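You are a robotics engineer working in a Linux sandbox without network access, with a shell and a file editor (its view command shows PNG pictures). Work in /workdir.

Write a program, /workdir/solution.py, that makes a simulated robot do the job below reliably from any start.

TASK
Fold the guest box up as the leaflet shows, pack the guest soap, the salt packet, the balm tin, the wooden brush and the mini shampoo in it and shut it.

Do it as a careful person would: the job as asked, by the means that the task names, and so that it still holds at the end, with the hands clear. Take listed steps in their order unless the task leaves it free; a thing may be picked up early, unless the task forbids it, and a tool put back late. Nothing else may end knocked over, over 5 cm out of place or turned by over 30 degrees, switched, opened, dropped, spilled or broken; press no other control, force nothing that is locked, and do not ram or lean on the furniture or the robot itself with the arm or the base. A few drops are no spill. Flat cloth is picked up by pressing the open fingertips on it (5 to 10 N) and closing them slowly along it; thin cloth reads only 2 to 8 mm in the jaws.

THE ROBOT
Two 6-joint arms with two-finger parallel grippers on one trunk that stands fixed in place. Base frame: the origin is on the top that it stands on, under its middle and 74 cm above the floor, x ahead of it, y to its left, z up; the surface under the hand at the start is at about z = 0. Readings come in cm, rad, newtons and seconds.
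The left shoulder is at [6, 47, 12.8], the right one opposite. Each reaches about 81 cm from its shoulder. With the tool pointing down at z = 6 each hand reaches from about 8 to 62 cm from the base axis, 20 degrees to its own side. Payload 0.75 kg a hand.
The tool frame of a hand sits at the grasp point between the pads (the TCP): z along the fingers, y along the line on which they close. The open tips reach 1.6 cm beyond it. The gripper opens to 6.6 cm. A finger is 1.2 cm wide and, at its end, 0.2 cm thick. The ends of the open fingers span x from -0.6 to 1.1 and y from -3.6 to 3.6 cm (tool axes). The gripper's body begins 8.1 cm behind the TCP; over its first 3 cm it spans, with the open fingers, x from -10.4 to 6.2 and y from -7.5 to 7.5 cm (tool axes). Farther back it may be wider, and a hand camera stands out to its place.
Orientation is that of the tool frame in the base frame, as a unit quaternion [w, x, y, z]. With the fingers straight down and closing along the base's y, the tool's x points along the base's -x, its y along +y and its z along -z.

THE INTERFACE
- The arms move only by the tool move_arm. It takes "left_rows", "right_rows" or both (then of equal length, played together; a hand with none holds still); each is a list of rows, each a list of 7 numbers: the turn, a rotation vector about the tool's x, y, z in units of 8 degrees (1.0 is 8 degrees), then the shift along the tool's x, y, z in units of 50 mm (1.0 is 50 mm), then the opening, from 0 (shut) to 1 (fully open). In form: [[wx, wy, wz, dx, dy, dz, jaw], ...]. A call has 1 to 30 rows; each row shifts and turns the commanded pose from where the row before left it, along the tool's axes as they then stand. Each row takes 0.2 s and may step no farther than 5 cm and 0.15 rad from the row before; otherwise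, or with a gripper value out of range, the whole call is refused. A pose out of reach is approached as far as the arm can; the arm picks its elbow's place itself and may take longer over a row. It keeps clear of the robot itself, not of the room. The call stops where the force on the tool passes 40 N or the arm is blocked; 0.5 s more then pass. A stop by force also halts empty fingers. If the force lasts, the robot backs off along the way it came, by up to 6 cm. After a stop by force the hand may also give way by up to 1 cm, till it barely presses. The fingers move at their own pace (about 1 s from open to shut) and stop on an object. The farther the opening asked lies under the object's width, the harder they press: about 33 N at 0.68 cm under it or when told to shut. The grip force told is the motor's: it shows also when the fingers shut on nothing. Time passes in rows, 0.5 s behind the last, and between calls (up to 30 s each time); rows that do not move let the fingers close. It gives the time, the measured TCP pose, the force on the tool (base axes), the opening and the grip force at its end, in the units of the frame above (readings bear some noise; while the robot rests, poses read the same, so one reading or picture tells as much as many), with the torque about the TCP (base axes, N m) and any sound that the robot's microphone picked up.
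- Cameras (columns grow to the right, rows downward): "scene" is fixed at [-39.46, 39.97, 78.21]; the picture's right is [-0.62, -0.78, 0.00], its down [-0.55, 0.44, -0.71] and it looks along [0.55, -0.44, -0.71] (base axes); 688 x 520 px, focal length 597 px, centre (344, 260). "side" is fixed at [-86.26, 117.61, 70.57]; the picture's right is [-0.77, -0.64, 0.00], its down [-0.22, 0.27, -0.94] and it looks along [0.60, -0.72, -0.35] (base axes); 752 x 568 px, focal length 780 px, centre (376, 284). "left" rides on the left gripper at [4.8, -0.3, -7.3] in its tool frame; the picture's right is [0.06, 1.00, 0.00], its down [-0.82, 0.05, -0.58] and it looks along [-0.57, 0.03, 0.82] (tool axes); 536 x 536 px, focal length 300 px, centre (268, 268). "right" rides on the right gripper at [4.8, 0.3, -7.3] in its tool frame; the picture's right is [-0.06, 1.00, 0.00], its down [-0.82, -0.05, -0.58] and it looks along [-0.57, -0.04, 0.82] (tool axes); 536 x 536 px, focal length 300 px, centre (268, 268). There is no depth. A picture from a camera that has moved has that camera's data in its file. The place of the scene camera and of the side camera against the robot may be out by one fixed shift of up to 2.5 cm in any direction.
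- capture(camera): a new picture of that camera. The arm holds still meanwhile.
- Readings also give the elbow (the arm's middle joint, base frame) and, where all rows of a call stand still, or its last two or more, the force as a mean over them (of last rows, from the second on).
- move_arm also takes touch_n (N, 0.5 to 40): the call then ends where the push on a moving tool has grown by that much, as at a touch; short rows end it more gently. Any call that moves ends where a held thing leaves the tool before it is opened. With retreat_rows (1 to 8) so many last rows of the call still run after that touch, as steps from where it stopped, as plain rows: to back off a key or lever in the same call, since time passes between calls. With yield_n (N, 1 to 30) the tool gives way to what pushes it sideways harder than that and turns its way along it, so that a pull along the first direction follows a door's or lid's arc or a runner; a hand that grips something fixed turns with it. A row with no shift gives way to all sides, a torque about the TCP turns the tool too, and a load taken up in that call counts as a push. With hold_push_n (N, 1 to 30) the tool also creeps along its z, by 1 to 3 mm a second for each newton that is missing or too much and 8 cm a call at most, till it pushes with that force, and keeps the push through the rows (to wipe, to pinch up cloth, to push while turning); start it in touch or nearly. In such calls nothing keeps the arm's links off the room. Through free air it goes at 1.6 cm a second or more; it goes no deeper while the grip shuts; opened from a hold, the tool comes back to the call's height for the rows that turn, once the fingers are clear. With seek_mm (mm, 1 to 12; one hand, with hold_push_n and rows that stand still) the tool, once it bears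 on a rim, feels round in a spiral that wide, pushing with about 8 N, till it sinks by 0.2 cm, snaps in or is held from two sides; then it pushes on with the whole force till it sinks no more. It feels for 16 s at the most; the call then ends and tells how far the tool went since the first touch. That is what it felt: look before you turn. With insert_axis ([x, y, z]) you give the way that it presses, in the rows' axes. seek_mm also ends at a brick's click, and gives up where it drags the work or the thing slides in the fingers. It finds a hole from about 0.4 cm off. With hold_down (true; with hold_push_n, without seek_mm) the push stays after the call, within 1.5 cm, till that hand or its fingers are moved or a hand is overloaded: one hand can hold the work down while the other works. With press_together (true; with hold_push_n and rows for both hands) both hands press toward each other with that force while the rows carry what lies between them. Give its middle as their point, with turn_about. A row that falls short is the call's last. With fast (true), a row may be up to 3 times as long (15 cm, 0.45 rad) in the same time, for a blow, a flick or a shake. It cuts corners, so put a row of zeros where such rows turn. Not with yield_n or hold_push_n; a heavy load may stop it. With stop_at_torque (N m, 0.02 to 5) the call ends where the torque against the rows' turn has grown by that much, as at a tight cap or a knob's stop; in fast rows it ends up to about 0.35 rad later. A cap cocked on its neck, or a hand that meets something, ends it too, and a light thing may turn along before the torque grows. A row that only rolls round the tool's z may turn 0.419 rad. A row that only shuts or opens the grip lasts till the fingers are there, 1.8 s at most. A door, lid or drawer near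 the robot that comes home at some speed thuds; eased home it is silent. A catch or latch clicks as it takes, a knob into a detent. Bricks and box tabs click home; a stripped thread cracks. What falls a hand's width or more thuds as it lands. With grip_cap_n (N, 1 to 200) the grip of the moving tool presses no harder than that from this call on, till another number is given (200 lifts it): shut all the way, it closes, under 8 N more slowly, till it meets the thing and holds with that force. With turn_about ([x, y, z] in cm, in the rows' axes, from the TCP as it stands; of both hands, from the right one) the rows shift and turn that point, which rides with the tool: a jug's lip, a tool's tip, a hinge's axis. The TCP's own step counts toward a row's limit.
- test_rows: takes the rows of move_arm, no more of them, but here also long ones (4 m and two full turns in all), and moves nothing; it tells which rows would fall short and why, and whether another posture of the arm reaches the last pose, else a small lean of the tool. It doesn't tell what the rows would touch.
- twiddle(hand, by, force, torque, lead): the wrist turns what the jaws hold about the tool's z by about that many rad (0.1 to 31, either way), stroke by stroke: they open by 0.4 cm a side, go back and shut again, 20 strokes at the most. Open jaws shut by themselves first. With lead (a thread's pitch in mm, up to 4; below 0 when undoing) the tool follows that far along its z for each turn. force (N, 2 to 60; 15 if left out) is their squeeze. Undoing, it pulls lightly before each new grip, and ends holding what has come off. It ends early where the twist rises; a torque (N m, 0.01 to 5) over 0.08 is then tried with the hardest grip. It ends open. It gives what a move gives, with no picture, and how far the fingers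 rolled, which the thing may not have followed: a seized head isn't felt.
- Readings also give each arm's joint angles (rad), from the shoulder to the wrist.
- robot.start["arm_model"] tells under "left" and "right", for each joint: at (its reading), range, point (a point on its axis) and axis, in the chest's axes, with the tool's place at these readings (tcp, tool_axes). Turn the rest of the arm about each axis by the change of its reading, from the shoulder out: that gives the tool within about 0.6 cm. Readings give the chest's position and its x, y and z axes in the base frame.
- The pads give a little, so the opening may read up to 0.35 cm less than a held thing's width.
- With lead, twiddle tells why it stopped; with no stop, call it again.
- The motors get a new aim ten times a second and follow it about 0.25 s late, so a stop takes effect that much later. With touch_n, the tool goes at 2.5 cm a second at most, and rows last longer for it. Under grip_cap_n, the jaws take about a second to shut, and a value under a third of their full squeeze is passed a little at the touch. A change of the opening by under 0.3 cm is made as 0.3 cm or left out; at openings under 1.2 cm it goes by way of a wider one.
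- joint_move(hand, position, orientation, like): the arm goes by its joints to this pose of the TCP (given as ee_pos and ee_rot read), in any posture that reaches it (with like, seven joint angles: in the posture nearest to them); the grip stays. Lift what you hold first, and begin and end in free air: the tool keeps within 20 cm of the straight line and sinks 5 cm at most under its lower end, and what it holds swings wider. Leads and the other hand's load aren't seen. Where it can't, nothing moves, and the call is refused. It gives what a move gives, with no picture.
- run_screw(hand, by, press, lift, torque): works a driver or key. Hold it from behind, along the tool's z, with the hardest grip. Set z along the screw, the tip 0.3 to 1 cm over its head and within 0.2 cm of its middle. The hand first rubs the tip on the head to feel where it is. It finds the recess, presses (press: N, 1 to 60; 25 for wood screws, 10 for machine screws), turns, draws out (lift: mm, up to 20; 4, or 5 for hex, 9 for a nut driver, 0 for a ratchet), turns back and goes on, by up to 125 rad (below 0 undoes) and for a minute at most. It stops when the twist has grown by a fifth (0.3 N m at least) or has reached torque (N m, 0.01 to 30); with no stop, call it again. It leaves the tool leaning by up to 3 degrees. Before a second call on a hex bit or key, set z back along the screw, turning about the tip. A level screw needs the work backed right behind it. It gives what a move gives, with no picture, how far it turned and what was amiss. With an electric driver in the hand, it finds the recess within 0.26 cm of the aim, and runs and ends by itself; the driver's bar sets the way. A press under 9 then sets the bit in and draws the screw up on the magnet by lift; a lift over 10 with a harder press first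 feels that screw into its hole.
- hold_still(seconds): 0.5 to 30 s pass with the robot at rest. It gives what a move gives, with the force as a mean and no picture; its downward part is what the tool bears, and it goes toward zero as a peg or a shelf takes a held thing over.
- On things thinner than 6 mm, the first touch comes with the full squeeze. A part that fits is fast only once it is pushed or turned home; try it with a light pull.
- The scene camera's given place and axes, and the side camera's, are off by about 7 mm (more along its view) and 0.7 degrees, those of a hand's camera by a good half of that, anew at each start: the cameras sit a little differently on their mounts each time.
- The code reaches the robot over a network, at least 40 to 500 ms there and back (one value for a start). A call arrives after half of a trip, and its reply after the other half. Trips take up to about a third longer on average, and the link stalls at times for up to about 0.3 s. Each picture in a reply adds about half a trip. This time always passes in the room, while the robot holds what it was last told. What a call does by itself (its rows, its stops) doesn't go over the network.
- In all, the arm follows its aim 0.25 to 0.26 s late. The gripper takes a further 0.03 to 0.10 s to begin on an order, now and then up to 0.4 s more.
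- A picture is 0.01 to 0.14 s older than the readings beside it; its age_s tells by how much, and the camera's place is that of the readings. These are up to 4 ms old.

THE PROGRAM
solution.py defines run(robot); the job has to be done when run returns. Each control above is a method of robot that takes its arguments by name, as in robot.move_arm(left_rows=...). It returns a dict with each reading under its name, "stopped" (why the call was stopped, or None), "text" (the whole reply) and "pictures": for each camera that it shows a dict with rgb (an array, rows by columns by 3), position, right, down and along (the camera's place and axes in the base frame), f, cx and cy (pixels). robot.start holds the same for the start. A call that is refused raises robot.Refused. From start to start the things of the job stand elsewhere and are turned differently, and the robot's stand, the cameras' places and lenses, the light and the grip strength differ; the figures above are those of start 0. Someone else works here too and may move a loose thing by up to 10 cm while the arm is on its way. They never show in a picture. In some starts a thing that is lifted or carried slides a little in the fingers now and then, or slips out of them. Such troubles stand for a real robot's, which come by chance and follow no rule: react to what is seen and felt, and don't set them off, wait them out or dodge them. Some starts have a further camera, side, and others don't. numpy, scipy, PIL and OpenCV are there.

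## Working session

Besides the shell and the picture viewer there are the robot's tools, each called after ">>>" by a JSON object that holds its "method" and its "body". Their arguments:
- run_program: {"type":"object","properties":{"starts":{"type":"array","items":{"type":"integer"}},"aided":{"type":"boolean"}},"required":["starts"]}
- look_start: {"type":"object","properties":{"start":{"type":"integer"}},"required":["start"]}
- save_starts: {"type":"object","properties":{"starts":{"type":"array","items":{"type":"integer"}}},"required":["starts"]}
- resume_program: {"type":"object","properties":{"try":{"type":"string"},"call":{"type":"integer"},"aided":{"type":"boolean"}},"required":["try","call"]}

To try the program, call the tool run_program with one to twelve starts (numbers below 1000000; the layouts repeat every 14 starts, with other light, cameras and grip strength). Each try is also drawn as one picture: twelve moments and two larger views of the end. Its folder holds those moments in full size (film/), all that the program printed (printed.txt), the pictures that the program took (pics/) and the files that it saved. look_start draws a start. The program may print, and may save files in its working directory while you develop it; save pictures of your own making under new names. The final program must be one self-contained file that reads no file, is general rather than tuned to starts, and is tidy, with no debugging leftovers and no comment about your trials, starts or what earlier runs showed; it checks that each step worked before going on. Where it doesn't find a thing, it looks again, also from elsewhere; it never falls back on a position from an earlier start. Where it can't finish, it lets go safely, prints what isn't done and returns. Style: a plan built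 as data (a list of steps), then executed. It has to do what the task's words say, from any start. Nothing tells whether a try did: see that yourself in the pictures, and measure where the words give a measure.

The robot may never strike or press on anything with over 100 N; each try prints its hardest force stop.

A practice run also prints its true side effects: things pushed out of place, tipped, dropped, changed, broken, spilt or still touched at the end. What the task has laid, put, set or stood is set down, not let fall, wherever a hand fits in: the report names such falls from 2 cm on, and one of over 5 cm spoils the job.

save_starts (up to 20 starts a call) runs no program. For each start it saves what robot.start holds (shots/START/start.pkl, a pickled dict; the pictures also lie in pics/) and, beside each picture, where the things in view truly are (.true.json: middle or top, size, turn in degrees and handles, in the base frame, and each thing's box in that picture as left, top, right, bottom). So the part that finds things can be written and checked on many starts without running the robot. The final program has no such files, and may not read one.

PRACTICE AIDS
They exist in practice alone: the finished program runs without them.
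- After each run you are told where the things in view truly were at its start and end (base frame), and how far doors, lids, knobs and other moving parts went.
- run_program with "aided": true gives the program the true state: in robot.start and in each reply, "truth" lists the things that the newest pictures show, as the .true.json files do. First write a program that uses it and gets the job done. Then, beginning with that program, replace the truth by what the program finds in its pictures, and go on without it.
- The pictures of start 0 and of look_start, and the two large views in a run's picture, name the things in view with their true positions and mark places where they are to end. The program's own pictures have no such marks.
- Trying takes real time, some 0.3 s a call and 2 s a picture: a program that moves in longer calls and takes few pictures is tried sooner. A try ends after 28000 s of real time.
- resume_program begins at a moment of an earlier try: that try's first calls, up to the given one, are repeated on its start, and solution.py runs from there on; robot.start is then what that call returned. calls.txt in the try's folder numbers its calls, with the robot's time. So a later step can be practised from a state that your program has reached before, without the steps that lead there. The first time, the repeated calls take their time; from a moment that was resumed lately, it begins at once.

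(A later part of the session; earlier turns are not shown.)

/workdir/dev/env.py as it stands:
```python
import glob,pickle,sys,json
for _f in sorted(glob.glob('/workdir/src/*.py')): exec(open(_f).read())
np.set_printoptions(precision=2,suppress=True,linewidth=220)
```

```bash
cd /workdir && cat src/a_kin.py src/b_motion.py
```

```text
import re
from contextlib import suppress
from functools import cache
from itertools import permutations, product, takewhile

import cv2
import numpy as np
from scipy.ndimage import map_coordinates
from scipy.optimize import least_squares
from scipy.spatial.distance import cdist
from scipy.spatial.transform import Rotation

# Lengths are in cm. Angles are in degrees, except joint angles and rotation vectors.

HANDS = ("left", "right")


# ---------------------------------------------------------------- geometry

def vec(*values):
    return np.array(values, float)


def unit(v):
    v = np.asarray(v, float)
    return v / np.linalg.norm(v)


def sin(angle):
    return np.sin(np.radians(angle))


def cos(angle):
    return np.cos(np.radians(angle))


def wrap(angle, period=360.0):
    return (angle + period / 2) % period - period / 2


def heading(v):
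    return np.degrees(np.arctan2(v[1], v[0]))


def from_rotvec(v):
    return cv2.Rodrigues(np.asarray(v, float))[0]


def to_rotvec(matrix):
    return Rotation.from_matrix(matrix).as_rotvec()


def turn(axis, angle):
    return from_rotvec(unit(axis) * np.radians(angle))


X, Y, Z = np.eye(3)


class Pose:
    """A rigid transform: a place p and a matrix of axes R."""

    def __init__(self, p=(0, 0, 0), R=np.eye(3)):
        self.p, self.R = np.array(p, float), R

    def __matmul__(self, other):
        if isinstance(other, Pose):
            return Pose(self.p + self.R @ other.p, self.R @ other.R)
        return np.asarray(other, float) @ self.R.T + self.p

    def inverse(self):
        return Pose(-self.R.T @ self.p, self.R.T)

    def shifted(self, shift):
        return Pose(self.p + shift, self.R)

    def toward(self, other, share):
        spin = from_rotvec(to_rotvec(self.R.T @ other.R) * share)
        return Pose(self.p + (other.p - self.p) * share, self.R @ spin)


def on_table(x, y, yaw):
    return Pose((x, y, 0), turn(Z, yaw))


def hinged(point, axis, angle):
    R = turn(axis, angle)
    return Pose(point - R @ point, R)


def axes(along, camera_side):
    """Tool axes with the fingers pointing along one direction and the camera on a given side."""
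    z = unit(along)
    y = unit(np.cross(z, camera_side))
    return np.column_stack([np.cross(y, z), y, z])


# ---------------------------------------------------------------- arm kinematics

SHOULDER = {"left": vec(6, 47, 12.82), "right": vec(6, -47, 12.82)}
UPPER_ARM, FOREARM = vec(5.955, 0, 30), 30.0
TIP = vec(0.35, 0, 1.6)                 # the middle between the fingertips, from the TCP
WRIST = vec(0, 0, -20) - TIP            # the wrist's centre, from that middle
FLANGE = np.column_stack([-Z, Y, X])
JOINT_LOW = vec(-3.0, -1.8, 0.25, -3.0, 0.2, -3.0)
JOINT_HIGH = vec(3.04, 1.2, 3.08, 3.0, 2.17, 3.0)


def arm_chain(hand, q):
    """The elbow's place and the fingertip pose at these joint angles."""
    waist = from_rotvec(Z * q[0])
    elbow = SHOULDER[hand] + waist @ from_rotvec(Y * q[1]) @ UPPER_ARM
    fore = waist @ from_rotvec(Y * (q[1] + q[2] - np.pi / 2))
    R = fore @ from_rotvec(X * q[3]) @ from_rotvec(Y * q[4]) @ from_rotvec(X * q[5]) @ FLANGE
    return elbow, Pose(elbow + fore[:, 0] * FOREARM - R @ WRIST, R)


def forward(hand, q):
    return arm_chain(hand, q)[1]


def inverse(hand, pose):
    """Joint angles for a fingertip pose; out of reach, those of the stretched arm."""
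    w = pose @ WRIST - SHOULDER[hand]
    upper = np.linalg.norm(UPPER_ARM)
    reach = np.clip(np.linalg.norm(w), 2, upper + FOREARM - 1e-6)
    lift = np.arccos((upper ** 2 + reach ** 2 - FOREARM ** 2) / (2 * upper * reach))
    bend = np.arccos((reach ** 2 - upper ** 2 - FOREARM ** 2) / (2 * upper * FOREARM))
    rise = np.arctan2(w[2], np.hypot(w[0], w[1])) + lift
    waist = np.arctan2(w[1], w[0])
    shoulder = np.arctan2(UPPER_ARM[2], UPPER_ARM[0]) - rise
    M = (from_rotvec(Z * waist) @ from_rotvec(Y * (bend - rise))).T @ pose.R @ FLANGE.T
    return vec(waist, shoulder, np.pi / 2 - shoulder - rise + bend, np.arctan2(M[1, 0], -M[2, 0]),
               np.arccos(np.clip(M[0, 0], -1, 1)), np.arctan2(M[0, 1], M[0, 2]))


MOUNT = {"left": Pose((4.8, -0.3, -7.3) - TIP, from_rotvec((-0.490, -0.462, 1.459))),
         "right": Pose((4.8, 0.3, -7.3) - TIP, from_rotvec((-0.469, -0.498, 1.574)))}
ERROR_SPREAD = np.r_[np.radians([0.8, 0.6, 0.8, 3, 3, 3]), [0.7, 0.7, 0.5], np.radians([0.3] * 3),
                     [0.7] * 3, np.radians([0.25] * 3)]


class Calibration:
    """How an arm differs from its readings: joint offsets, its base's place, its camera's mount."""

    def __init__(self, hand, values=np.zeros(18)):
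        self.hand, self.values = hand, values
        self.offsets = values[:6]
        tilt = from_rotvec(values[9:12])
        self.base = Pose(SHOULDER[hand] - tilt @ SHOULDER[hand] + values[6:9], tilt)
        self.mount = Pose(MOUNT[hand].p + values[12:15], from_rotvec(values[15:]) @ MOUNT[hand].R)

    def pose(self, q):
        return self.base @ forward(self.hand, q + self.offsets)

    def joints(self, pose):
        return inverse(self.hand, self.base.inverse() @ pose) - self.offsets

    def camera(self, q):
        return self.pose(q) @ self.mount


# ---------------------------------------------------------------- motion

class Failure(Exception):
    """A step did not work."""


FULL_GAP = 6.59
JAW_STEP = 0.31                         # the least change of the opening that the gripper makes directly
JOINT_STIFFNESS = vec(150, 225, 280, 75, 200, 10) * 100     # N cm per rad
WAIT = ()


class Load:
    """A force that the hand is to exert, at a point given in the fingertip frame."""

    def __init__(self, force=(0, 0, 0), point=(0, 0, 0)):
        self.force, self.point = vec(*force), vec(*point)

    def deflection(self, hand, q):
        here = forward(hand, q) @ self.point
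        levers = np.array([forward(hand, q + 1e-5 * e) @ self.point - here for e in np.eye(6)]) / 1e-5
        return levers @ self.force / JOINT_STIFFNESS


UNLOAD = Load()


def slack(hand, q, loaded):
    """How far each joint sags under the arm's weight, and how far its friction holds it back."""
    lever = np.linalg.norm((forward(hand, q) @ (0.8 * WRIST) - SHOULDER[hand])[:2])
    return (np.radians([0, 0.027 * lever, 0.33, 0, 0, 0]),
            np.radians([0.11, 0.4 if loaded else 0.025 * lever, 0.48, 0.17, 0.32, 0.1]))


def rows_along(aims):
    """The rows that lead from each aim (a TCP pose and a jaw opening) to the next."""
    steps = [(a.inverse() @ b, jaw) for (a, _), (b, jaw) in zip(aims, aims[1:])]
    return [np.r_[np.degrees(to_rotvec(step.R)) / 8, step.p / 5, np.clip(jaw / FULL_GAP, 0, 1)].tolist()
            for step, jaw in steps]


def rows_between(a, b, pace, spin=0.115):
    travel = max(np.linalg.norm(a.p - b.p), np.linalg.norm(a @ -TIP - b @ -TIP))
    return max(1, int(np.ceil(max(travel / pace, np.linalg.norm(to_rotvec(a.R.T @ b.R)) / spin))))


# Spheres (x, y, z, radius) that stand for a hand, in its fingertip frame, and for the robot's fixed parts.
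HAND_SHAPE = np.array([(0, 2.5, -1, 1.3), (0, -2.5, -1, 1.3), (0, 3, -5, 2.5), (0, -3, -5, 2.5), (0, 6, -10, 2.3),
                       (0, -6, -10, 2.3), (4.2, 0, -9, 2.3), (-8.5, 0, -13.7, 3.4), (0, 0, -14, 4), (*WRIST, 4)])
ROBOT_SHAPE = np.vstack([np.linspace((0, 0, 0, 5), (0, 0, 10, 4), 4), np.linspace((0, 0, 10, 3), (-16, 0, 58, 3), 17),
                         *(np.linspace((6, y, 0, 9.5), (6, y, 13, 9.5), 3) for y in (47, -47)),
                         *((-7, y, 3, 8) for y in (47, -47))])


def arm_shape(hand, q):
    elbow, pose = arm_chain(hand, q)
    return np.vstack([np.c_[pose @ HAND_SHAPE[:, :3], HAND_SHAPE[:, 3]], np.linspace((*(pose @ WRIST), 4), (*elbow, 4), 7)])


def joint_travel(a, b):
    return np.linalg.norm((a - b) * (3, 3, 2, 1, 1, 1))


def distance(a, b):
    return (cdist(a[:, :3], b[:, :3]) - a[:, 3:] - b[:, 3]).min()


class Arm:
    def __init__(self, hand, reply):
        self.hand = hand
        self.model = Calibration(hand)
        self.read(reply)
        self.jaw = self.gap
        self.resume()

    def read(self, reply):
        w, x, y, z = reply[self.hand + "_ee_rot"]
        tcp = Pose(reply[self.hand + "_ee_pos"], Rotation.from_quat([x, y, z, w]).as_matrix())
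        self.q = inverse(self.hand, tcp @ Pose(TIP))
        self.gap, self.squeeze = reply[self.hand + "_finger_gap"], reply[self.hand + "_grasp_force"]
        self.force = vec(*reply[self.hand + "_contact_force"])

    def resume(self):
        """Take the measured posture as the commanded one, as the robot does after a stop."""
        self.sent, self.wanted, self.trend, self.load = self.q, self.q, np.zeros(6), UNLOAD

    @property
    def pose(self):
        return self.model.pose(self.q)

    @property
    def goal(self):
        return self.model.pose(self.wanted)

    @property
    def aim(self):
        return forward(self.hand, self.sent) @ Pose(-TIP)

    def reaches(self, pose, margin=0.0):
        q = self.model.joints(pose)
        return bool(np.all(q > JOINT_LOW + margin) and np.all(q < JOINT_HIGH - margin))

    def aims_to(self, q, jaw, load):
        """The aims that lead to q. Each joint is sent on by what sag, friction and the load take away."""
        sag, friction = slack(self.hand, q, load is not UNLOAD)
        if load is not self.load and q is self.wanted:
            self.trend = np.zeros(6)
        self.trend = np.clip(self.trend + (q - self.wanted) / np.radians(0.1), -1, 1)
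        before = self.aim
        self.wanted, self.load = q, load
        if abs(jaw - self.jaw) > JAW_STEP:
            self.jaw = jaw if jaw > 2 * JAW_STEP else 0.0
        self.sent = q - sag + friction * self.trend + load.deflection(self.hand, q)
        shares = np.linspace(0, 1, rows_between(before, self.aim, 4.8, 0.145) + 1)[1:]
        return [(before.toward(self.aim, share), self.jaw) for share in shares]

    def track(self, way, pace):
        """A way lists poses, jaw openings, loads, or tuples of these. Gives (joints, jaw, load) for each row."""
        pose, q, jaw, load, track = self.goal, self.wanted, self.jaw, self.load, []
        for station in way:
            postures = [q]
            for part in station if isinstance(station, tuple) else (station,):
                if isinstance(part, Load):
                    load = part
                elif isinstance(part, Pose):
                    between = [pose.toward(part, s) for s in np.linspace(0, 1, rows_between(pose, part, pace) + 1)[1:]]
                    if not all(map(self.reaches, between)):
                        raise Failure(f"the {self.hand} hand cannot reach {part.p.round(1)}")
                    pose, postures = part, [self.model.joints(p) for p in between]
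                else:
                    jaw = part
            track += [(posture, jaw, load) for posture in postures]
            q = postures[-1]
        return track


class Arms:
    """Both arms, moved by true fingertip poses."""

    def __init__(self, robot):
        self.robot = robot
        self.arm = {hand: Arm(hand, robot.start) for hand in HANDS}
        self.reply = robot.start
        self.obstacles = {"robot": ROBOT_SHAPE}

    def __getitem__(self, hand):
        return self.arm[hand]

    def note(self, reply):
        self.reply = reply
        for arm in self.arm.values():
            arm.read(reply)

    def anchor(self, hand, aim=None):
        """Rows are relative; this fixes the commanded pose that they start from."""
        aim = aim or self.arm[hand].aim
        x, y, z, w = Rotation.from_matrix(aim.R).as_quat().tolist()
        self.note(self.robot.joint_move(hand=hand, position=aim.p.tolist(), orientation=[w, x, y, z]))

    def clearance(self, hand, q):
        other = next(arm for arm in self.arm.values() if arm.hand != hand)
        return distance(arm_shape(hand, q), np.vstack([arm_shape(other.hand, other.q), *self.obstacles.values()]))

    def free(self, hand, pose, room=1.0):
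        arm = self.arm[hand]
        return arm.reaches(pose, 0.03) and self.clearance(hand, arm.model.joints(pose)) > room

    def allows(self, hand, pose):
        """Whether the robot's own guard against meeting itself lets the hand take the pose."""
        arm = self.arm[hand]
        aims = [(forward(hand, q) @ Pose(-TIP), arm.jaw) for q in np.linspace(arm.sent, arm.model.joints(pose), 10)]
        return not re.search(r"short: row[^(]*9", self.robot.test_rows(**{hand + "_rows": rows_along(aims)})["text"])

    def nearest(self, hand, choices):
        """From the first list of poses in which any is free, the one that the hand comes to soonest."""
        arm = self.arm[hand]
        for poses in choices:
            poses = [pose for pose in poses if self.free(hand, pose, 1.8)]
            if poses:
                return min(poses, key=lambda pose: joint_travel(arm.model.joints(pose), arm.wanted))
        raise Failure(f"the {hand} hand has no room")

    def route(self, hand, pose):
        """A way through free air to the pose, made of stretches that are straight in the joints."""
        arm = self.arm[hand]
        ends = [arm.wanted, arm.model.joints(pose)]
        lane = np.arctan2(-SHOULDER[hand][1], 10)
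        stops = ends + [
            np.r_[waist, inverse(hand, Pose(SHOULDER[hand] + spot, axes(-Z, -X)))[1:5], end[5]]
            for waist in (ends[0][0], ends[1][0], lane) for spot in ((27, 0, 4), (42, 0, 2), (24, 0, 20)) for end in ends]
        room = [min(2.0, self.clearance(hand, q)) for q in ends] + [2.0] * len(stops)
        lowest = min(9, *(forward(hand, q).p[2] for q in ends)) - 0.5

        def travel(chain):
            return sum(joint_travel(stops[a], stops[b]) + 0.1 for a, b in zip(chain, chain[1:]))

        @cache
        def free(a, b):
            shares = np.linspace(0, 1, 3 + int(8 * travel((a, b))))
            return all(self.clearance(hand, q) > min(room[a], room[b]) - 0.3 and forward(hand, q).p[2] > lowest
                       for q in stops[a] + np.outer(shares, stops[b] - stops[a]))

        chains = sorted(((0, *via, 1) for count in range(3) for via in permutations(range(2, len(stops)), count)), key=travel)
        chain = next((chain for chain in chains if all(map(free, chain, chain[1:]))), None)
        if chain is None or not arm.reaches(pose):
            raise Failure(f"the {hand} hand has no free way to {pose.p.round(1)}")
        fine = [arm.model.pose(q) for a, b in zip(chain, chain[1:]) for q in np.linspace(stops[a], stops[b], 150)]
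        way = [fine[0]]
        for here, ahead in zip(fine[1:], fine[2:]):
            if rows_between(way[-1], ahead, 3.0) > 1:
                way.append(here)
        return way[1:] + [pose]

    def rest(self, seconds):
        self.note(self.robot.hold_still(seconds=seconds))

    def move(self, ways, pace=3.0, **options):
        """Play the hands' ways together. Returns whether they ran to their ends."""
        tracks = {hand: self.arm[hand].track(way, pace) for hand, way in ways.items()}
        aims = {hand: [(self.arm[hand].aim, self.arm[hand].jaw)] for hand in ways}
        for hand, track in tracks.items():
            aims[hand] += [aim for state in track for aim in self.arm[hand].aims_to(*state)]
        length = max(map(len, aims.values()))
        for own in aims.values():
            own += own[-1:] * (length - len(own))
        done = 0
        while done < length - 1:
            rows = {hand + "_rows": rows_along(own[done:done + 31]) for hand, own in aims.items()}
            self.note(self.robot.move_arm(**rows, **options))
            let_go = re.search(r"row (\d+).*held thing left", self.reply["text"])
            if let_go:
                done += int(let_go.group(1))
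                for hand, own in aims.items():
                    self.anchor(hand, own[done][0])
            elif self.reply["stopped"] or "out of reach" in self.reply["text"]:
                for hand in ways:
                    self.arm[hand].resume()
                return False
            else:
                done += 30
        return True
```

```bash
cd /workdir && cat src/f_steps2.py src/f_steps3.py dev/dbg.py dev/mk dev/lg dev/ed.py
```

```text
# ---------------------------------------------------------------- packing

SPOTS = [(16, 24), (32, -44), (36, 26), (22, -56), (22, 4), (2, 22), (28, 44), (50, 24), (46, -44), (13, -15), (24, -28),
         (0, -30), (48, 46), (0, 8)]
SEEN = 0.48                             # a match above this is the thing itself


def look_down(job, spot, height):
    """Gives the hand on the spot's side of the table, and its TopView from over the spot."""
    hand, other = HANDS if spot[1] > -7 else HANDS[::-1]
    if np.linalg.norm(job.arms[other].goal.p[:2] - spot) < 35:
        job.park(other)
    return hand, TopView(job.view_from(hand, (*spot, height), (*spot, 1)))


def locate(job, thing, last_seen=()):
    """Search for a thing. Gives a hand that is now over it, and its place as that hand sees it."""
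    searched = []

    def likely_spots():
        yield from last_seen
        for _ in range(2):
            for spot in [None] * bool(job.overview) + [spot for spot in SPOTS if spot not in job.overview]:
                if spot:
                    job.overview[spot] = look_down(job, spot, 37)[1]
                place, match = thing.find(job.overview.values(), apart_from=searched)
                if match > 0.38:
                    yield place[:2]
            job.overview.clear()

    for spot in likely_spots():
        for _ in range(3):
            hand, top = look_down(job, spot, 23)
            place, match = thing.find([top], spot, 14)
            if match > SEEN and np.linalg.norm(place[:2] - spot) < 3:
                return hand, place
            searched.append(spot)
            if match < 0.4 or np.linalg.norm(place[:2] - spot) < 1:
                break
            spot = place[:2]
    raise Failure(f"the {thing.name} is not to be seen")


def grips(job, hand, thing, lying, goal):
    """Pairs of fingertip poses for taking a thing and setting it down that have room, the most upright first."""
    arms, model = job.arms, job.arms[hand].model
    for lean, tilt in product((0, 10, 18), (15, 25, 8) if hand == "left" else (0, 15, -15, 25)):
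        tool = Pose(0.55 * Z, axes(-Z * cos(tilt) - X * sin(tilt), X))
        put = (goal @ on_table(0, 0, 0 if hand == "left" else 180) @ tool).shifted(CARD * Z)
        lift = max(0, (thing.width / 2 + 0.8) * sin(lean) - 0.3)
        takes = [(lying @ on_table(0, 0, yaw) @ hinged(0.8 * Z, X, roll) @ tool).shifted(lift * Z)
                 for yaw in range(0, 360, 20 if thing.round else 180) for roll in {lean, -lean}]
        takes = [take for take in takes if all(arms.free(hand, pose, 0.6) for pose in (take, take.shifted(8 * Z), put))]
        takes.sort(key=lambda take: abs(model.joints(take)[5]) - min(4, arms.clearance(hand, model.joints(take))))
        yield from ((take, put) for take in takes)


def nudge(job, hand, thing, lying, goal):
    """Slide a thing lengthwise under a fingertip to where the hand can take it."""
    for distance in (4, -4, 7, -7, 10, -10, 13, -13):
        end = lying @ Pose(distance * X)
        if np.all((end.p > TABLE[0] + 5)[:2] & (end.p < TABLE[2] - 5)[:2]) and any(grips(job, hand, thing, end, goal)):
            ways = [turn(Z, yaw) @ X for yaw in range(0, 360, 20)]
            top = job.arms.nearest(hand, ([Pose(lying.p + 2.3 * Z, axes(-Z * cos(tilt) + way * sin(tilt), way)) for way in ways]
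                                          for tilt in (0, 20, -20, 35, -35)))
            job.fly(hand, top.shifted(7 * Z), 0.0)
            top = top.shifted(Z * (touch_down(job, hand, top) - 0.35))
            end = top.shifted(end.p - lying.p + unit(end.p - lying.p))
            job.move(hand, top, end, end.shifted(7 * Z), pace=0.8)
            return [end.p[:2]]
    raise Failure(f"there is no room to take the {thing.name}")


def carry(job, hand, thing, lying, take, put):
    """Bring a thing into the box. Gives the spots at which it may be afterward."""
    arm = job.arms[hand]

    def held():
        return abs(arm.gap - thing.width) < 0.9

    job.fly(hand, take.shifted(8 * Z), FULL_GAP)
    job.move(hand, take.shifted(4.5 * Z))
    place, match = thing.find([TopView(job.picture(hand))], lying.p[:2], 4)
    log("     hover", fm(flat(lying.inverse() @ on_table(*place))), round(match, 2))
    if match < 0.25 or np.linalg.norm(place[:2] - lying.p[:2]) > 1:
        return [lying.p[:2]]
    job.move(hand, (take.shifted(2.5 * Z), min(FULL_GAP, thing.width + 1.8)), take, WAIT, 0.0, WAIT, WAIT, pace=0.6)
    if not held():
        job.move(hand, FULL_GAP, WAIT, take.shifted(8 * Z))
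        return [lying.p[:2]]
    job.move(hand, take.shifted(2 * Z), take.shifted(8 * Z))
    job.fly(hand, put.shifted(7.5 * Z))
    if not held():
        return np.linspace(put.p[:2], take.p[:2], 4)
    job.move(hand, put.shifted(2.5 * Z), WAIT)
    if not job.arms.move({hand: [put, WAIT]}, pace=0.5):
        job.arms.anchor(hand)
    job.move(hand, arm.gap + 0.8, WAIT, arm.goal.shifted(Z), put.shifted(9 * Z))
    return [put.p[:2]]


def pack(job, thing, slot):
    """Lay a thing at its slot in the box, lengthwise along the front wall."""
    goal, last_seen = job.box.pose @ Pose((*slot, 0)), ()
    for _ in range(7):
        hand, place = locate(job, thing, last_seen)
        askew = 0 if thing.round else abs(wrap(place[2] - job.box.place[2], 180))
        if np.linalg.norm(place[:2] - goal.p[:2]) < 1.2 and askew < 15:
            return
        job.park(HANDS[hand == "left"])
        lying = on_table(*place)
        inward = 0.4 * unit((SHOULDER[hand] - lying.p) * (1, 1, 0))
        grip = next((grip for grip in grips(job, hand, thing, lying, goal) if job.arms.allows(hand, grip[0].shifted(inward))), None)
        last_seen = carry(job, hand, thing, lying, *grip) if grip else nudge(job, hand, thing, lying, goal)
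    raise Failure(f"the {thing.name} does not stay in its place")


# ---------------------------------------------------------------- shutting

def shut_lid(job):
    box, gap = job.box.pose, 6.5
    crease = Crease(job.box.crease("back", (-1, 0)), 1)
    steady = box @ Pose((3.0, -8.82, 3.2), axes(-Z * cos(40) - X * sin(40), X))

    def under(angle):
        tilt = min(157 - angle, 50)
        back = min(angle * 0.8 if angle < 50 else angle - 10, 90)
        tip = on_panel(5.33, back) + on_panel(17.44, angle, 0.15) - on_panel(2.2, max(angle, 90 - tilt))
        return crease.outer(tip, tilt, gap)

    def over(angle, out, down):
        slope = angle + np.degrees(np.arcsin((down + 0.2) / gap))
        return crease.inner(5.33 * Z + on_panel(17.29 + out, angle, -down), 180 - slope, gap)

    job.fly("right", crease.outer(vec(27.5, 0, 9), 20, gap), gap)
    job.fly("left", steady.shifted(7 * Z), 4.0)
    job.move("left", steady, 0.0, WAIT, WAIT)
    job.move("right", crease.outer(vec(27.5, 0, 2), 40, gap), crease.outer(vec(24.5, 0, -1), 50, gap), *map(under, range(0, 121, 5)))
    touch = 0.15 + 2.3 / np.tan(np.radians(job.box.angles["flap"]))
    job.move("right", over(122, 3, 2.3), over(122, touch - 0.4, 2.3), pace=1.0)
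    job.arms.rest(4)
    job.move("left", 3.0, WAIT, WAIT, steady @ Pose(-12 * Z))
    job.move("right", *(over(angle, touch - (156 - angle) / 80, 2.3) for angle in range(124, 157, 4)))
    along, back = -Z * cos(30) - X * sin(30), box.R @ Y
    stop = box @ Pose((-1, 10.6, 4.2), axes(along, Y))
    way = [box @ Pose(p, axes(along, Y)) for p in ((21, -4, 12), (17, 4, 10), (10, 6, 8.5), (6, 9.5, 7.5), (1, 11.6, 6))]
    job.move("left", 0.0, *way, stop.shifted(0.8 * back), stop, WAIT)
    for out, force in ((0.8, 0), (0.1, 3), (-0.5, 5)):
        job.arms.move({"right": [over(156, out + 0.3, 2.3), (over(156, out, 2.3), Load(force * back)), WAIT],
                       "left": [Load(-force * back)]})
    for angle in (162, 167, 171):
        job.move("right", over(angle - 2, -0.5, 2.3), over(angle, -0.5, 2.3), WAIT)
    job.arms.move({"right": [(over(171, 0.6, 2.2), UNLOAD), over(172, 0.8, 1.5), WAIT], "left": [UNLOAD]})
    job.move("left", stop.shifted(0.8 * back), *way[:0:-1])
    job.move("right", over(174, 0.7, 0.8), over(177, 0.7, 0.0), WAIT)
    job.move("right", over(180, 0.7, -0.2), over(181, 0.7, -0.4), WAIT)
    job.move("right", over(182, 0.7, -0.6), WAIT)
    job.arms.rest(8)
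    job.move("right", job.arms["right"].goal.shifted(12 * Z))
    job.park("left")
    job.assume({"back": 90, "lid": 90, "flap": 88})
    job.doubt["lid"] = 40, 95
    job.look()
    job.park("right")


import pickle, builtins, os, traceback, time, base64, zlib
np.set_printoptions(precision=2,suppress=True,linewidth=220)
_log=open('log.txt','w')
def log(*a): builtins.print(*a,file=_log,flush=True)
def print(*a): log('  >>',*a,f'#{SPY[0].n}',SPY[0].state()); builtins.print(*a)
SPY=[None]
def fm(v,n=1): return ' '.join(f'{x:.{n}f}' for x in v)
LOC={'back wall':(0,9.15),'front wall':(0,-9.15),'right side':(9.64,0),'left side':(-9.64,0)}
TN={'right side':'right wall','left side':'left wall','front wall':'front','wall top':'rim','inner wall':'inner','back wall':'back','lid flap':'flap','right lid wing':'right wing','left lid wing':'left wing'}
AB={'right wall':'RS','left wall':'LS','front':'FW','rim':'WT','inner':'IW','back':'BW','lid':'L','flap':'LF','right wing':'RW','left wing':'LW','right back ear':'RBE','left back ear':'LBE','right front ear':'RFE','left front ear':'LFE'}
class Spy:
    def __init__(s,robot,n=0):
        s.r=robot; s.start=robot.start; s.Refused=robot.Refused; s.n=n; s.T={}; s.seen=set(); s.note(robot.start)
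    def note(s,r,fresh=True):
        if fresh: s.seen=set()
        for t in r.get('truth') or []: s.T[t['name']]=t; s.seen.add(t['name'])
    def pose(s):
        t=s.T['guest box']; a=[(0,0)]; b=[t['centre'][:2]]
        for n in s.seen:
            if n[10:] in LOC: a.append(LOC[n[10:]]); b.append(s.T[n]['pivot'][:2])
        if len(a)<3: return vec(*b[0],t['yaw'])
        if 'guest box' not in s.seen: a,b=a[1:],b[1:]
        a=np.array(a)@[1,1j]; b=np.array(b)@[1,1j]; th=np.angle(((b-b.mean())*np.conj(a-a.mean())).sum()); c=b.mean()-a.mean()*np.exp(1j*th)
        return vec(c.real,c.imag,np.degrees(th))
    def angles(s): return {TN.get(n[10:],n[10:]):s.T[n]['now'] for n in sorted(s.seen) if 'now' in s.T[n]}
    def state(s):
        if 'guest box' not in s.T: return ''
        t=s.T['guest box']; A=s.angles(); old=s.__dict__.setdefault('old',{})
        ch=[n for n in A if abs(A[n]-old.get(n,0))>1.2]; old.update({n:A[n] for n in ch})
        return (f"| {fm(s.pose())} "+(f"tilt {t['tilt']} " if t['tilt'] else '') if 'guest box' in s.seen else '| ')+' '.join(f"{AB[n]}={A[n]:.0f}" for n in ch)
    def __getattr__(s,name):
        def call(**kw):
            try: r=getattr(s.r,name)(**kw)
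            except s.r.Refused as e: log('   REFUSED',name,str(e)[:200]); raise
            s.n+=1
            if name=='test_rows': return r
            s.note(r,name!='capture')
            if name!='capture':
                extra=[l for l in r['text'].split('\n') if not l.startswith(('time','left_','right_','chest','left joints','right joints','stops so far'))]
                if extra: log(f'   !! #{s.n}',[e[:170] for e in extra])
            return r
        return call
_move=Arms.move
VERBOSE=[]; FRAME=[Pose()]
def _logged(s,ways,*a,**k):
    ok=_move(s,ways,*a,**k); F=FRAME[0].inverse()
    for i,h in enumerate(ways if VERBOSE or not ok else []):
        A=s[h]
        log(f"  #{s.robot.n} {h[0]} at",fm(F@A.pose.p),'err',fm(F.R@(A.pose.p-A.goal.p)),'F',fm(F.R@A.force,0),'gap',A.gap,round(s.reply[h+'_grasp_force']),s.robot.state() if i==0 else '')
    return ok
Arms.move=_logged
_picture=Job.picture
def _saved(job,name):
    v=_picture(job,name); spy=job.arms.robot
    cv2.imwrite(f'c{spy.n:03d}_{name}.png',v.rgb[...,::-1])
    META[spy.n]=dict(name=name,f=v.f,c=v.centre,p=v.camera.p,R=v.camera.R,q=getattr(v,'q',None),T={n:spy.T[n] for n in spy.seen},all=dict(spy.T),G=GAUGE[0],place=spy.pose() if 'guest box' in spy.T else None,angles=spy.angles(),box=job.box and (job.box.place,job.box.angles))
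    return v
META={}; GAUGE=[vec(0,0,0)]
Job.picture=_saved
def flat(P): return vec(*P.p[:2],heading(P.R[:,0]))
def compare(job):
    spy=job.arms.robot
    if not job.box: return ''
    if 'guest box' not in spy.T: return 'est '+fm(job.box.place)+' '+' '.join(f'{AB[n]}={a:.0f}' for n,a in job.box.angles.items() if abs(a)>1 and not 86<a<93)
    A=spy.angles()
    return 'd '+fm(flat((on_table(*GAUGE[0])@on_table(*spy.pose())).inverse()@job.box.pose),2)+' '+' '.join(f'{AB[n]}{job.box.angles[n]-A[n]:+.0f}' for n in A if abs(job.box.angles[n]-A[n])>1.5)+' '+spy.state()
def plain(o):
    if isinstance(o,Pose): return ('Pose',o.p,o.R)
    if isinstance(o,Box): return ('Box',o.place,o.angles)
    if isinstance(o,dict): return {k:plain(v) for k,v in o.items()}
    return o
def rich(o):
    if isinstance(o,tuple) and len(o) and isinstance(o[0],str) and o[0] in ('Pose','Box'): return globals()[o[0]](*o[1:])
    if isinstance(o,dict): return {k:rich(v) for k,v in o.items()}
    return o
def dump(job):
    return dict(job=plain({k:v for k,v in job.__dict__.items() if k not in ('arms','surveys','overview')}),obst=job.arms.obstacles,G=GAUGE[0],n=job.arms.robot.n,T=job.arms.robot.T,
        arms={h:dict(values=A.model.values,sent=A.sent,wanted=A.wanted,trend=A.trend,jaw=A.jaw,load=None if A.load is UNLOAD else (A.load.force,A.load.point)) for h,A in job.arms.arm.items()})
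def restore(job,d):
    job.__dict__.update(rich(d['job'])); job.arms.obstacles=d['obst']|{'robot':ROBOT_SHAPE}; GAUGE[0]=d['G']; spy=job.arms.robot; spy.n=d['n']
    if spy.T: spy.T=d['T']|spy.T
    for h,a in d['arms'].items():
        A=job.arms[h]; A.model=Calibration(h,a['values']); A.sent,A.wanted,A.trend,A.jaw=a['sent'],a['wanted'],a['trend'],a['jaw']; A.load=UNLOAD if a['load'] is None else Load(*a['load'])
        job.arms.anchor(h)
def after(name,note):
    f=globals()[name]
    def g(job,*a,**k):
        r=f(job,*a,**k); log('   ',name,f'#{job.arms.robot.n}',note(job,r,*a)); return r
    globals()[name]=g
    for i,s in enumerate(PLAN): PLAN[i]=tuple(g if e is f else e for e in s)
def thing_truth(job,th,frame=None):
    t=job.arms.robot.T.get(th.name)
    if not t: return ''
    e=flat((frame or job.box.pose).inverse()@on_table(*GAUGE[0])@on_table(*t['centre'][:2],t['yaw']))
    return f"true {fm(e[:2])} {wrap(e[2],180):.0f}"+(f" tilt {t['tilt']} z {t['centre'][2]}" if t['tilt'] else '')
after('prise',lambda job,r,*a:compare(job))
after('locate',lambda job,r,th,*a:f"{r[0]} {fm(r[1])} "+thing_truth(job,th,on_table(*r[1])))
after('carry',lambda job,r,h,th,lying,take,put:f"z {fm(take.R[2],2)} n{len(r)} "+thing_truth(job,th))
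after('nudge',lambda job,r,h,th,*a:thing_truth(job,th,Pose()))
STATE=None; FIRST=0; LAST=99; LOUD=()
def perform_dev(job,step):
    name,action,*arguments=step; action(job,*arguments)
def run(robot):
    job=Job(Spy(robot)); spy=SPY[0]=job.arms.robot; S={}
    if STATE: restore(job,pickle.loads(zlib.decompress(base64.b64decode(STATE))))
    try:
        for k,step in list(enumerate(PLAN))[FIRST:LAST+1]:
            S[k]=pickle.dumps(dump(job)); VERBOSE[:]=[1]*(k in LOUD); t=time.process_time()
            if not perform(job,step): raise Failure('gave up')
            if step[1] is calibrate and 'guest box' in spy.T: GAUGE[0]=flat(job.box.pose@on_table(*spy.pose()).inverse()); log('  gauge',fm(GAUGE[0],2),[len(m[0]) for v,m in job.surveys[-1][1]])
            log(f"{k} #{spy.n} {job.arms.reply['time']:.0f}s {step[0][:26]}:",compare(job))
        S[k+1]=pickle.dumps(dump(job))
    except Failure as e: log('FAIL',k,step[0],f'#{spy.n}',e,spy.state())
    except Exception: log(traceback.format_exc())
    pickle.dump(S,open('states.pkl','wb')); pickle.dump(META,open('meta.pkl','wb'))
#!/usr/bin/env python3
"""mk [run step] [--last N] [--loud a,b] ; stdin (if -) = extra code"""
import sys,glob,pickle,base64,zlib,argparse,py_compile
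p=argparse.ArgumentParser(); p.add_argument('run',nargs='?'); p.add_argument('step',nargs='?',type=int); p.add_argument('--last',type=int,default=99); p.add_argument('--first',type=int); p.add_argument('--loud',default=''); p.add_argument('-x',action='store_true')
a=p.parse_args()
s=''.join(open(f).read() for f in sorted(glob.glob('/workdir/src/*.py')))+open('/workdir/dev/dbg.py').read()+f'LAST={a.last}; LOUD=[{a.loud}]\n'
if a.run:
    b=pickle.load(open(f'/workdir/runs/{a.run}/states.pkl','rb'))[a.step]
    s+=f'FIRST={a.step if a.first is None else a.first}; STATE={base64.b64encode(zlib.compress(b))!r}\n'; print('resume',a.run,'call',pickle.loads(b)['n'])
if a.x: s+=sys.stdin.read()
open('/workdir/solution.py','w').write(s); py_compile.compile('/workdir/solution.py',doraise=True)
#!/bin/bash
# lg [n folders] [grep pattern]
cd /workdir; d=$(ls -d runs/*/ | sort -V | tail -${1:-1}); for x in $d; do echo $x; cut -c1-240 $x/log.txt | grep -E "${2:-.}"; done
def sub(f,*pairs):
    f='/workdir/'+f; s=open(f).read()
    for a,b in pairs:
        assert s.count(a)==1,(f,a,s.count(a)); s=s.replace(a,b)
    open(f,'w').write(s)
def cut(f,a,b,new):
    f='/workdir/'+f; s=open(f).read(); i=s.index(a); j=s.index(b,i) if b else len(s); open(f,'w').write(s[:i]+new+s[j:])
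```

```bash
cd /workdir && cat src/d_vision.py; cat dev/off.py
```

```text
# ---------------------------------------------------------------- pictures

def ramp(values, low, high):
    return np.clip((values - low) / (high - low), 0, 1)


def sample(image, pixels):
    return map_coordinates(image, [pixels[..., 1] - 0.5, pixels[..., 0] - 0.5], order=1, mode="nearest")


class View:
    """A picture, with its camera's pose as far as that is known."""

    def __init__(self, name, picture, arm=None):
        self.name, self.rgb = name, np.asarray(picture["rgb"])
        self.f, self.centre = picture["f"], vec(picture["cx"], picture["cy"])
        given = np.column_stack([picture["right"], picture["down"], picture["along"]])
        self.camera = Pose(picture["position"], Rotation.from_matrix(given).as_matrix())
        if arm is not None:
            self.q, self.camera = arm.q, arm.model.camera(arm.q)
        self.smooth = cv2.GaussianBlur(self.rgb, (0, 0), 0.7).astype(np.float32)
        red, blue = self.smooth[..., 0], self.smooth[..., 2]
        self.blueness = (blue - red) / (blue + red + 25)
        self.lit = ramp(self.smooth.max(2), 70, 100)        # the robot is dark, and may hide anything
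        self.card = ramp(self.blueness, 0.17, 0.27) - ramp(self.blueness, 0.17, 0.07) * self.lit

    def pixels(self, points, camera=None):
        camera = camera or self.camera
        local = (points - camera.p) @ camera.R
        return local[..., :2] / np.maximum(local[..., 2:], 0.5) * self.f + self.centre

    def shows(self, pixels, margin=3):
        size = vec(*self.rgb.shape[1::-1])
        return np.all((pixels > margin) & (pixels < size - margin), axis=-1)

    def silhouette(self, patches):
        mask = np.zeros(self.rgb.shape[:2], np.uint8)
        pixels = ((self.pixels(np.vstack([corners for corners, _ in patches])) - 0.5) * 16).astype(np.int32)
        for corners, colour in patches:
            cv2.fillConvexPoly(mask, pixels[:len(corners)], colour, shift=4)
            pixels = pixels[len(corners):]
        return mask

    def support(self, patches, evidence):
        """The sum of the evidence (1 for, -1 against) over the pixels that the patches cover."""
        mask = self.silhouette(patches)
        return cv2.mean(evidence, mask)[0] * cv2.countNonZero(mask)


def climb(score, guess, spread, rounds=18):
    """Find where the score is highest, by a cloud of trials that moves and shrinks toward its best."""
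    random = np.random.default_rng(0)
    mean, covariance = vec(*guess), np.diag(np.square(spread))
    for _ in range(rounds):
        trials = random.multivariate_normal(mean, covariance, 16 + 6 * len(mean))
        best = trials[np.argsort([-score(trial) for trial in trials])[:len(trials) // 4]]
        covariance = 0.5 * covariance + 0.5 * (best - mean).T @ (best - mean) / len(best)
        mean = best.mean(0)
    return mean


def box_support(views, box):
    return sum(view.support(box.patches(view.camera.p), view.card) for view in views)


def fit_box(views, box, ranges=None, spread=1.5, rounds=18):
    """Fit the box's place to the views, and those of its angles for which a range is given."""
    ranges = ranges or {}
    low, high = np.reshape(list(ranges.values()), (-1, 2)).T

    def state(x):
        return Box(x[:3], box.angles | dict(zip(ranges, np.clip(x[3:], low, high) if len(x) > 3 else ())))

    def score(x):
        return box_support(views, state(x))

    box = state(climb(score, box.place, vec(1, 1, 3) * spread, rounds))
    for name, (first, last) in ranges.items():
        box = max((Box(box.place, box.angles | {name: angle}) for angle in np.arange(first, last + 1, 1.5)),
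                  key=lambda trial: box_support(views, trial))
    if ranges:
        box = state(climb(score, [*box.place, *map(box.angles.get, ranges)], [0.2, 0.2, 0.6] + [2.5] * len(ranges), 12))
    return box


def find_blank(view):
    """The flat blank's place, from no knowledge but that it lies on the table within the arms' reach."""
    trials = [Box((x, y, yaw)) for x in range(-5, 50, 5) for y in range(-50, 51, 5) for yaw in range(-180, 180, 20)]
    trials.sort(key=lambda trial: -box_support([view], trial))
    return max((fit_box([view], trial, spread=2.5) for trial in trials[:6]), key=lambda box: box_support([view], box))


TABLE = np.array([(-9.5, -64, 0), (59, -64, 0), (59, 60, 0), (-9.5, 60, 0)])
LEAFLET_FACE = np.array([(0, -21, 0), (0, 21, 0), (13.5, 21, 26.5), (13.5, -21, 26.5)])


def paper(view):
    wood = ramp(view.blueness, -0.15, -0.25)
    return (1 - wood) * ramp(view.smooth.min(2), 110, 150) * view.silhouette([(TABLE, 1)]) - wood * view.lit


def find_leaflet(views):
    """The pose of the leaflet, a tent of white paper, from where its front hides the wood."""
    evidence = {view: paper(view) for view in views}

    def score(x):
        return sum(view.support([(on_table(*x) @ LEAFLET_FACE, 1)], evidence[view]) for view in views)

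    guess = max(product(range(15, 50, 3), range(-40, 41, 4), range(-45, 46, 9)), key=score)
    return on_table(*climb(score, guess, (2, 2, 5)))


def leaflet_shape(pose):
    """Spheres on the leaflet's two slopes."""
    section = np.vstack([np.linspace((0, 0, 0), (13.5, 0, 26.5), 11), np.linspace((14, 0, 24), (19.3, 0, 0), 7)])
    points = np.vstack([section + y * Y for y in np.linspace(-21, 21, 15)])
    return np.c_[pose @ points, np.ones(len(points))]


# ---------------------------------------------------------------- calibration on the flat blank

OUTLINE = np.array([
    (0, -20.25), (3.6, -20.25), (3.7, -20.56), (6.9, -20.56), (7.0, -20.25), (9.08, -20.25), (9.37, -15.13),
    (9.37, -14.46), (9.9, -14.83), (13.73, -14.83), (14.76, -12.8), (14.76, -8.83), (14.95, -8.83),
    (14.95, 8.83), (14.76, 8.83), (14.76, 12.8), (13.73, 14.83), (9.9, 14.83), (9.2, 14.99), (10.42, 15.36),
    (11.81, 16.71), (12.86, 18.32), (13.68, 19.97), (13.68, 29.22), (9.24, 31.03), (9.24, 31.77),
    (8.68, 31.8), (7.53, 36.2), (0, 36.2)])


def outline_samples(spacing=0.5):
    """Points on the flat blank's outline and their outward normals."""
    points, normals = [], []
    for a, b in zip(OUTLINE, OUTLINE[1:]):
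        length = np.linalg.norm(b - a)
        count = int(length / spacing) if length > 0.9 else 0
        for k in range(count):
            points.append([*(a + (b - a) * (k + 0.5) / count), CARD])
            normals.append([(b - a)[1] / length, (a - b)[0] / length, 0])
    mirror = vec(-1, 1, 1)
    return np.r_[points, points * mirror], np.r_[normals, normals * mirror]


EDGE, EDGE_NORMALS = outline_samples()


def card_edges(view, pixels, normals, span):
    """Near each pixel, along its normal, the place where the card ends, and whether there is one."""
    steps = np.arange(-span, span + 0.1, 0.5)
    profile = sample(view.blueness, pixels[:, None] + normals[:, None] * steps[:, None])
    drop = profile[:, :-2] - profile[:, 2:]
    peak = drop.max(1)
    near = abs(np.arange(drop.shape[1]) - drop.argmax(1)[:, None]) < 4
    weight = np.clip(drop - peak[:, None] / 2, 0, None) * near
    edges = pixels + normals * (weight @ steps[1:-1] / (weight.sum(1) + 1e-9) + 0.8)[:, None]
    found = (view.shows(pixels, span) & (peak > 0.08) & (sample(view.card, edges - 3.5 * normals) > 0.5)
             & (sample(view.card, edges + 4 * normals) < -0.8))
    return edges, found


def match_blank(view, blank):
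    """Match the flat blank's outline in a view. Gives the outline's points, their pixels and normals."""
    camera = fit_box([view], blank, spread=2.5).pose.inverse() @ view.camera

    def moved(x):
        return Pose(camera.p + x[:3], from_rotvec(x[3:] / 30) @ camera.R)

    x = np.zeros(6)
    for span in (10, 6, 4, 3):
        points = EDGE.copy()
        points[((moved(x).p - EDGE) * EDGE_NORMALS).sum(1) > 0, 2] = 0.18
        pixels = view.pixels(points, moved(x))
        along = view.pixels(points + 0.05 * np.cross(EDGE_NORMALS, Z), moved(x)) - pixels
        normals = np.c_[along[:, 1], -along[:, 0]] / (np.linalg.norm(along, axis=1)[:, None] + 1e-9)
        edges, found = card_edges(view, pixels, normals, span)
        if found.sum() < 50:
            return None
        points, edges, normals = points[found], edges[found], normals[found]
        fit = least_squares(lambda x: np.r_[((view.pixels(points, moved(x)) - edges) * normals).sum(1), 0.25 * x],
                            x, loss="soft_l1", f_scale=0.7)
        x = fit.x
    good = abs(fit.fun[:-6]) < 1.0
    return (points[good], edges[good], normals[good]) if good.mean() > 0.7 else None


def outline_misfit(view, camera, match):
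    points, edges, normals = match
    return ((view.pixels(points, camera) - edges) * normals).sum(1) / 2


FINGER_CORNERS = np.array([(0.5, -3.34, 0), (0.5, 3.34, 0)])


def fingertip_pixels(views):
    """Where the open fingers' near corners lie in a hand camera's pictures."""
    bright = np.max([view.rgb.max(2) for view in views], axis=0).astype(np.float32)
    bright = cv2.resize(cv2.GaussianBlur(bright, (0, 0), 0.6), None, fx=3, fy=3, interpolation=cv2.INTER_CUBIC)
    rows, columns = np.nonzero(cv2.morphologyEx((bright < 100).astype(np.uint8), cv2.MORPH_OPEN, np.ones((3, 3))))
    dark = (np.c_[columns, rows] + 0.5) / 3
    corners = []
    for side, expected in zip((1, -1), views[0].pixels(FINGER_CORNERS, MOUNT[views[0].name])):
        near = dark[np.linalg.norm(dark - expected, axis=1) < 85]
        if len(near) == 0:
            raise Failure("the fingertips do not show in the hand's pictures")
        corners.append(near[np.argmax(near @ vec(0.55 * side, -0.83))] + vec(0.4 * side, -0.6))
    return np.array(corners)


def fit_calibration(surveys, models):
    """Fit the arms' errors and the blank's places to surveys: pairs of a place and a list of (view, match)."""
    own = {hand: [view for _, seen in surveys for view, _ in seen if view.name == hand] for hand in HANDS}
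    tips = {hand: fingertip_pixels(views) for hand, views in own.items() if views}
    count = 3 * len(surveys)

    def unpack(x):
        errors = x[count:].reshape(-1, 18) * ERROR_SPREAD
        return x[:count].reshape(-1, 3), {hand: Calibration(hand, e) for hand, e in zip(tips, errors)}

    def misfit(x):
        places, fitted = unpack(x)
        outlines = [outline_misfit(view, on_table(*place).inverse() @ fitted[view.name].camera(view.q), match)
                    for place, (_, seen) in zip(places, surveys) for view, match in seen]
        fingers = [(own[hand][0].pixels(FINGER_CORNERS, fitted[hand].mount) - tips[hand]).ravel() for hand in tips]
        return np.concatenate([x[count:], *outlines, *fingers])

    start = np.concatenate([place for place, _ in surveys] + [models[hand].values / ERROR_SPREAD for hand in tips])
    return unpack(least_squares(misfit, start, loss="soft_l1", f_scale=2, max_nfev=25).x)


def fit_camera(view, blank, match):
    """A fixed camera's pose from its picture of the flat blank."""
    def moved(x):
        return Pose(view.camera.p + 1.5 * x[:3], from_rotvec(np.radians(0.7) * x[3:]) @ view.camera.R)

    def misfit(x):
        return np.r_[x, outline_misfit(view, blank.pose.inverse() @ moved(x), match)]

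    return moved(least_squares(misfit, np.zeros(6), loss="soft_l1", f_scale=2).x)


def looking(hand, place, target, top):
    """The fingertip pose at which the hand's camera, at a place, sees a target between the fingertips."""
    along = unit(vec(*target) - place)
    right = unit(np.cross(along, top))
    camera = Pose(place, np.column_stack([right, np.cross(along, right), along]) @ turn(X, -12))
    return camera @ MOUNT[hand].inverse()


exec(open('/workdir/dev/env.py').read())
import os; os.chdir('/workdir/tmp'); exec(open('/workdir/dev/dbg.py').read()); os.chdir('/workdir')
log=print
Arms.move=_move
class Dummy:
    def __init__(s): s.start=pickle.load(open('/workdir/shots/0/start.pkl','rb')); s.T={}; s.n=0
def offline(run,step):
    """A job whose moves are only planned."""
    job=Job(Dummy()); Arms.anchor=lambda s,h,aim=None:None; Arms.rest=lambda s,t:None
    d=pickle.loads(pickle.load(open(f'/workdir/runs/{run}/states.pkl','rb'))[step]); restore(job,d); job.arms.robot.T=d['T']
    for A in job.arms.arm.values(): A.q=A.wanted
    def move(s,ways,pace=3.0,**k):
        for h,w in ways.items():
            A=s[h]; tr=A.track(w,pace); c=[s.clearance(h,q) for q,_,_ in tr]
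            for st in tr: A.aims_to(*st)
            A.q=A.wanted; A.gap=max(A.jaw,0.2); Q=np.array([q for q,_,_ in tr])
            if min(c)<0.5 or SHOW: print('  ',h,len(tr),'to',A.goal.p,'clear %.1f'%min(c),'joint margin %.2f'%min((Q-JOINT_LOW).min(),(JOINT_HIGH-Q).min()))
        return True
    Arms.move=move
    return job
SHOW=1
def load_view(run,n):
    m=pickle.load(open(f'/workdir/runs/{run}/meta.pkl','rb'))[n]
    rgb=cv2.imread(f"/workdir/runs/{run}/c{n:03d}_{m['name']}.png")[...,::-1].copy(); R=m['R']
    v=View(m['name'],dict(rgb=rgb,f=m['f'],cx=m['c'][0],cy=m['c'][1],position=m['p'],right=R[:,0],down=R[:,1],along=R[:,2])); v.meta=m; v.q=m['q']; return v
```

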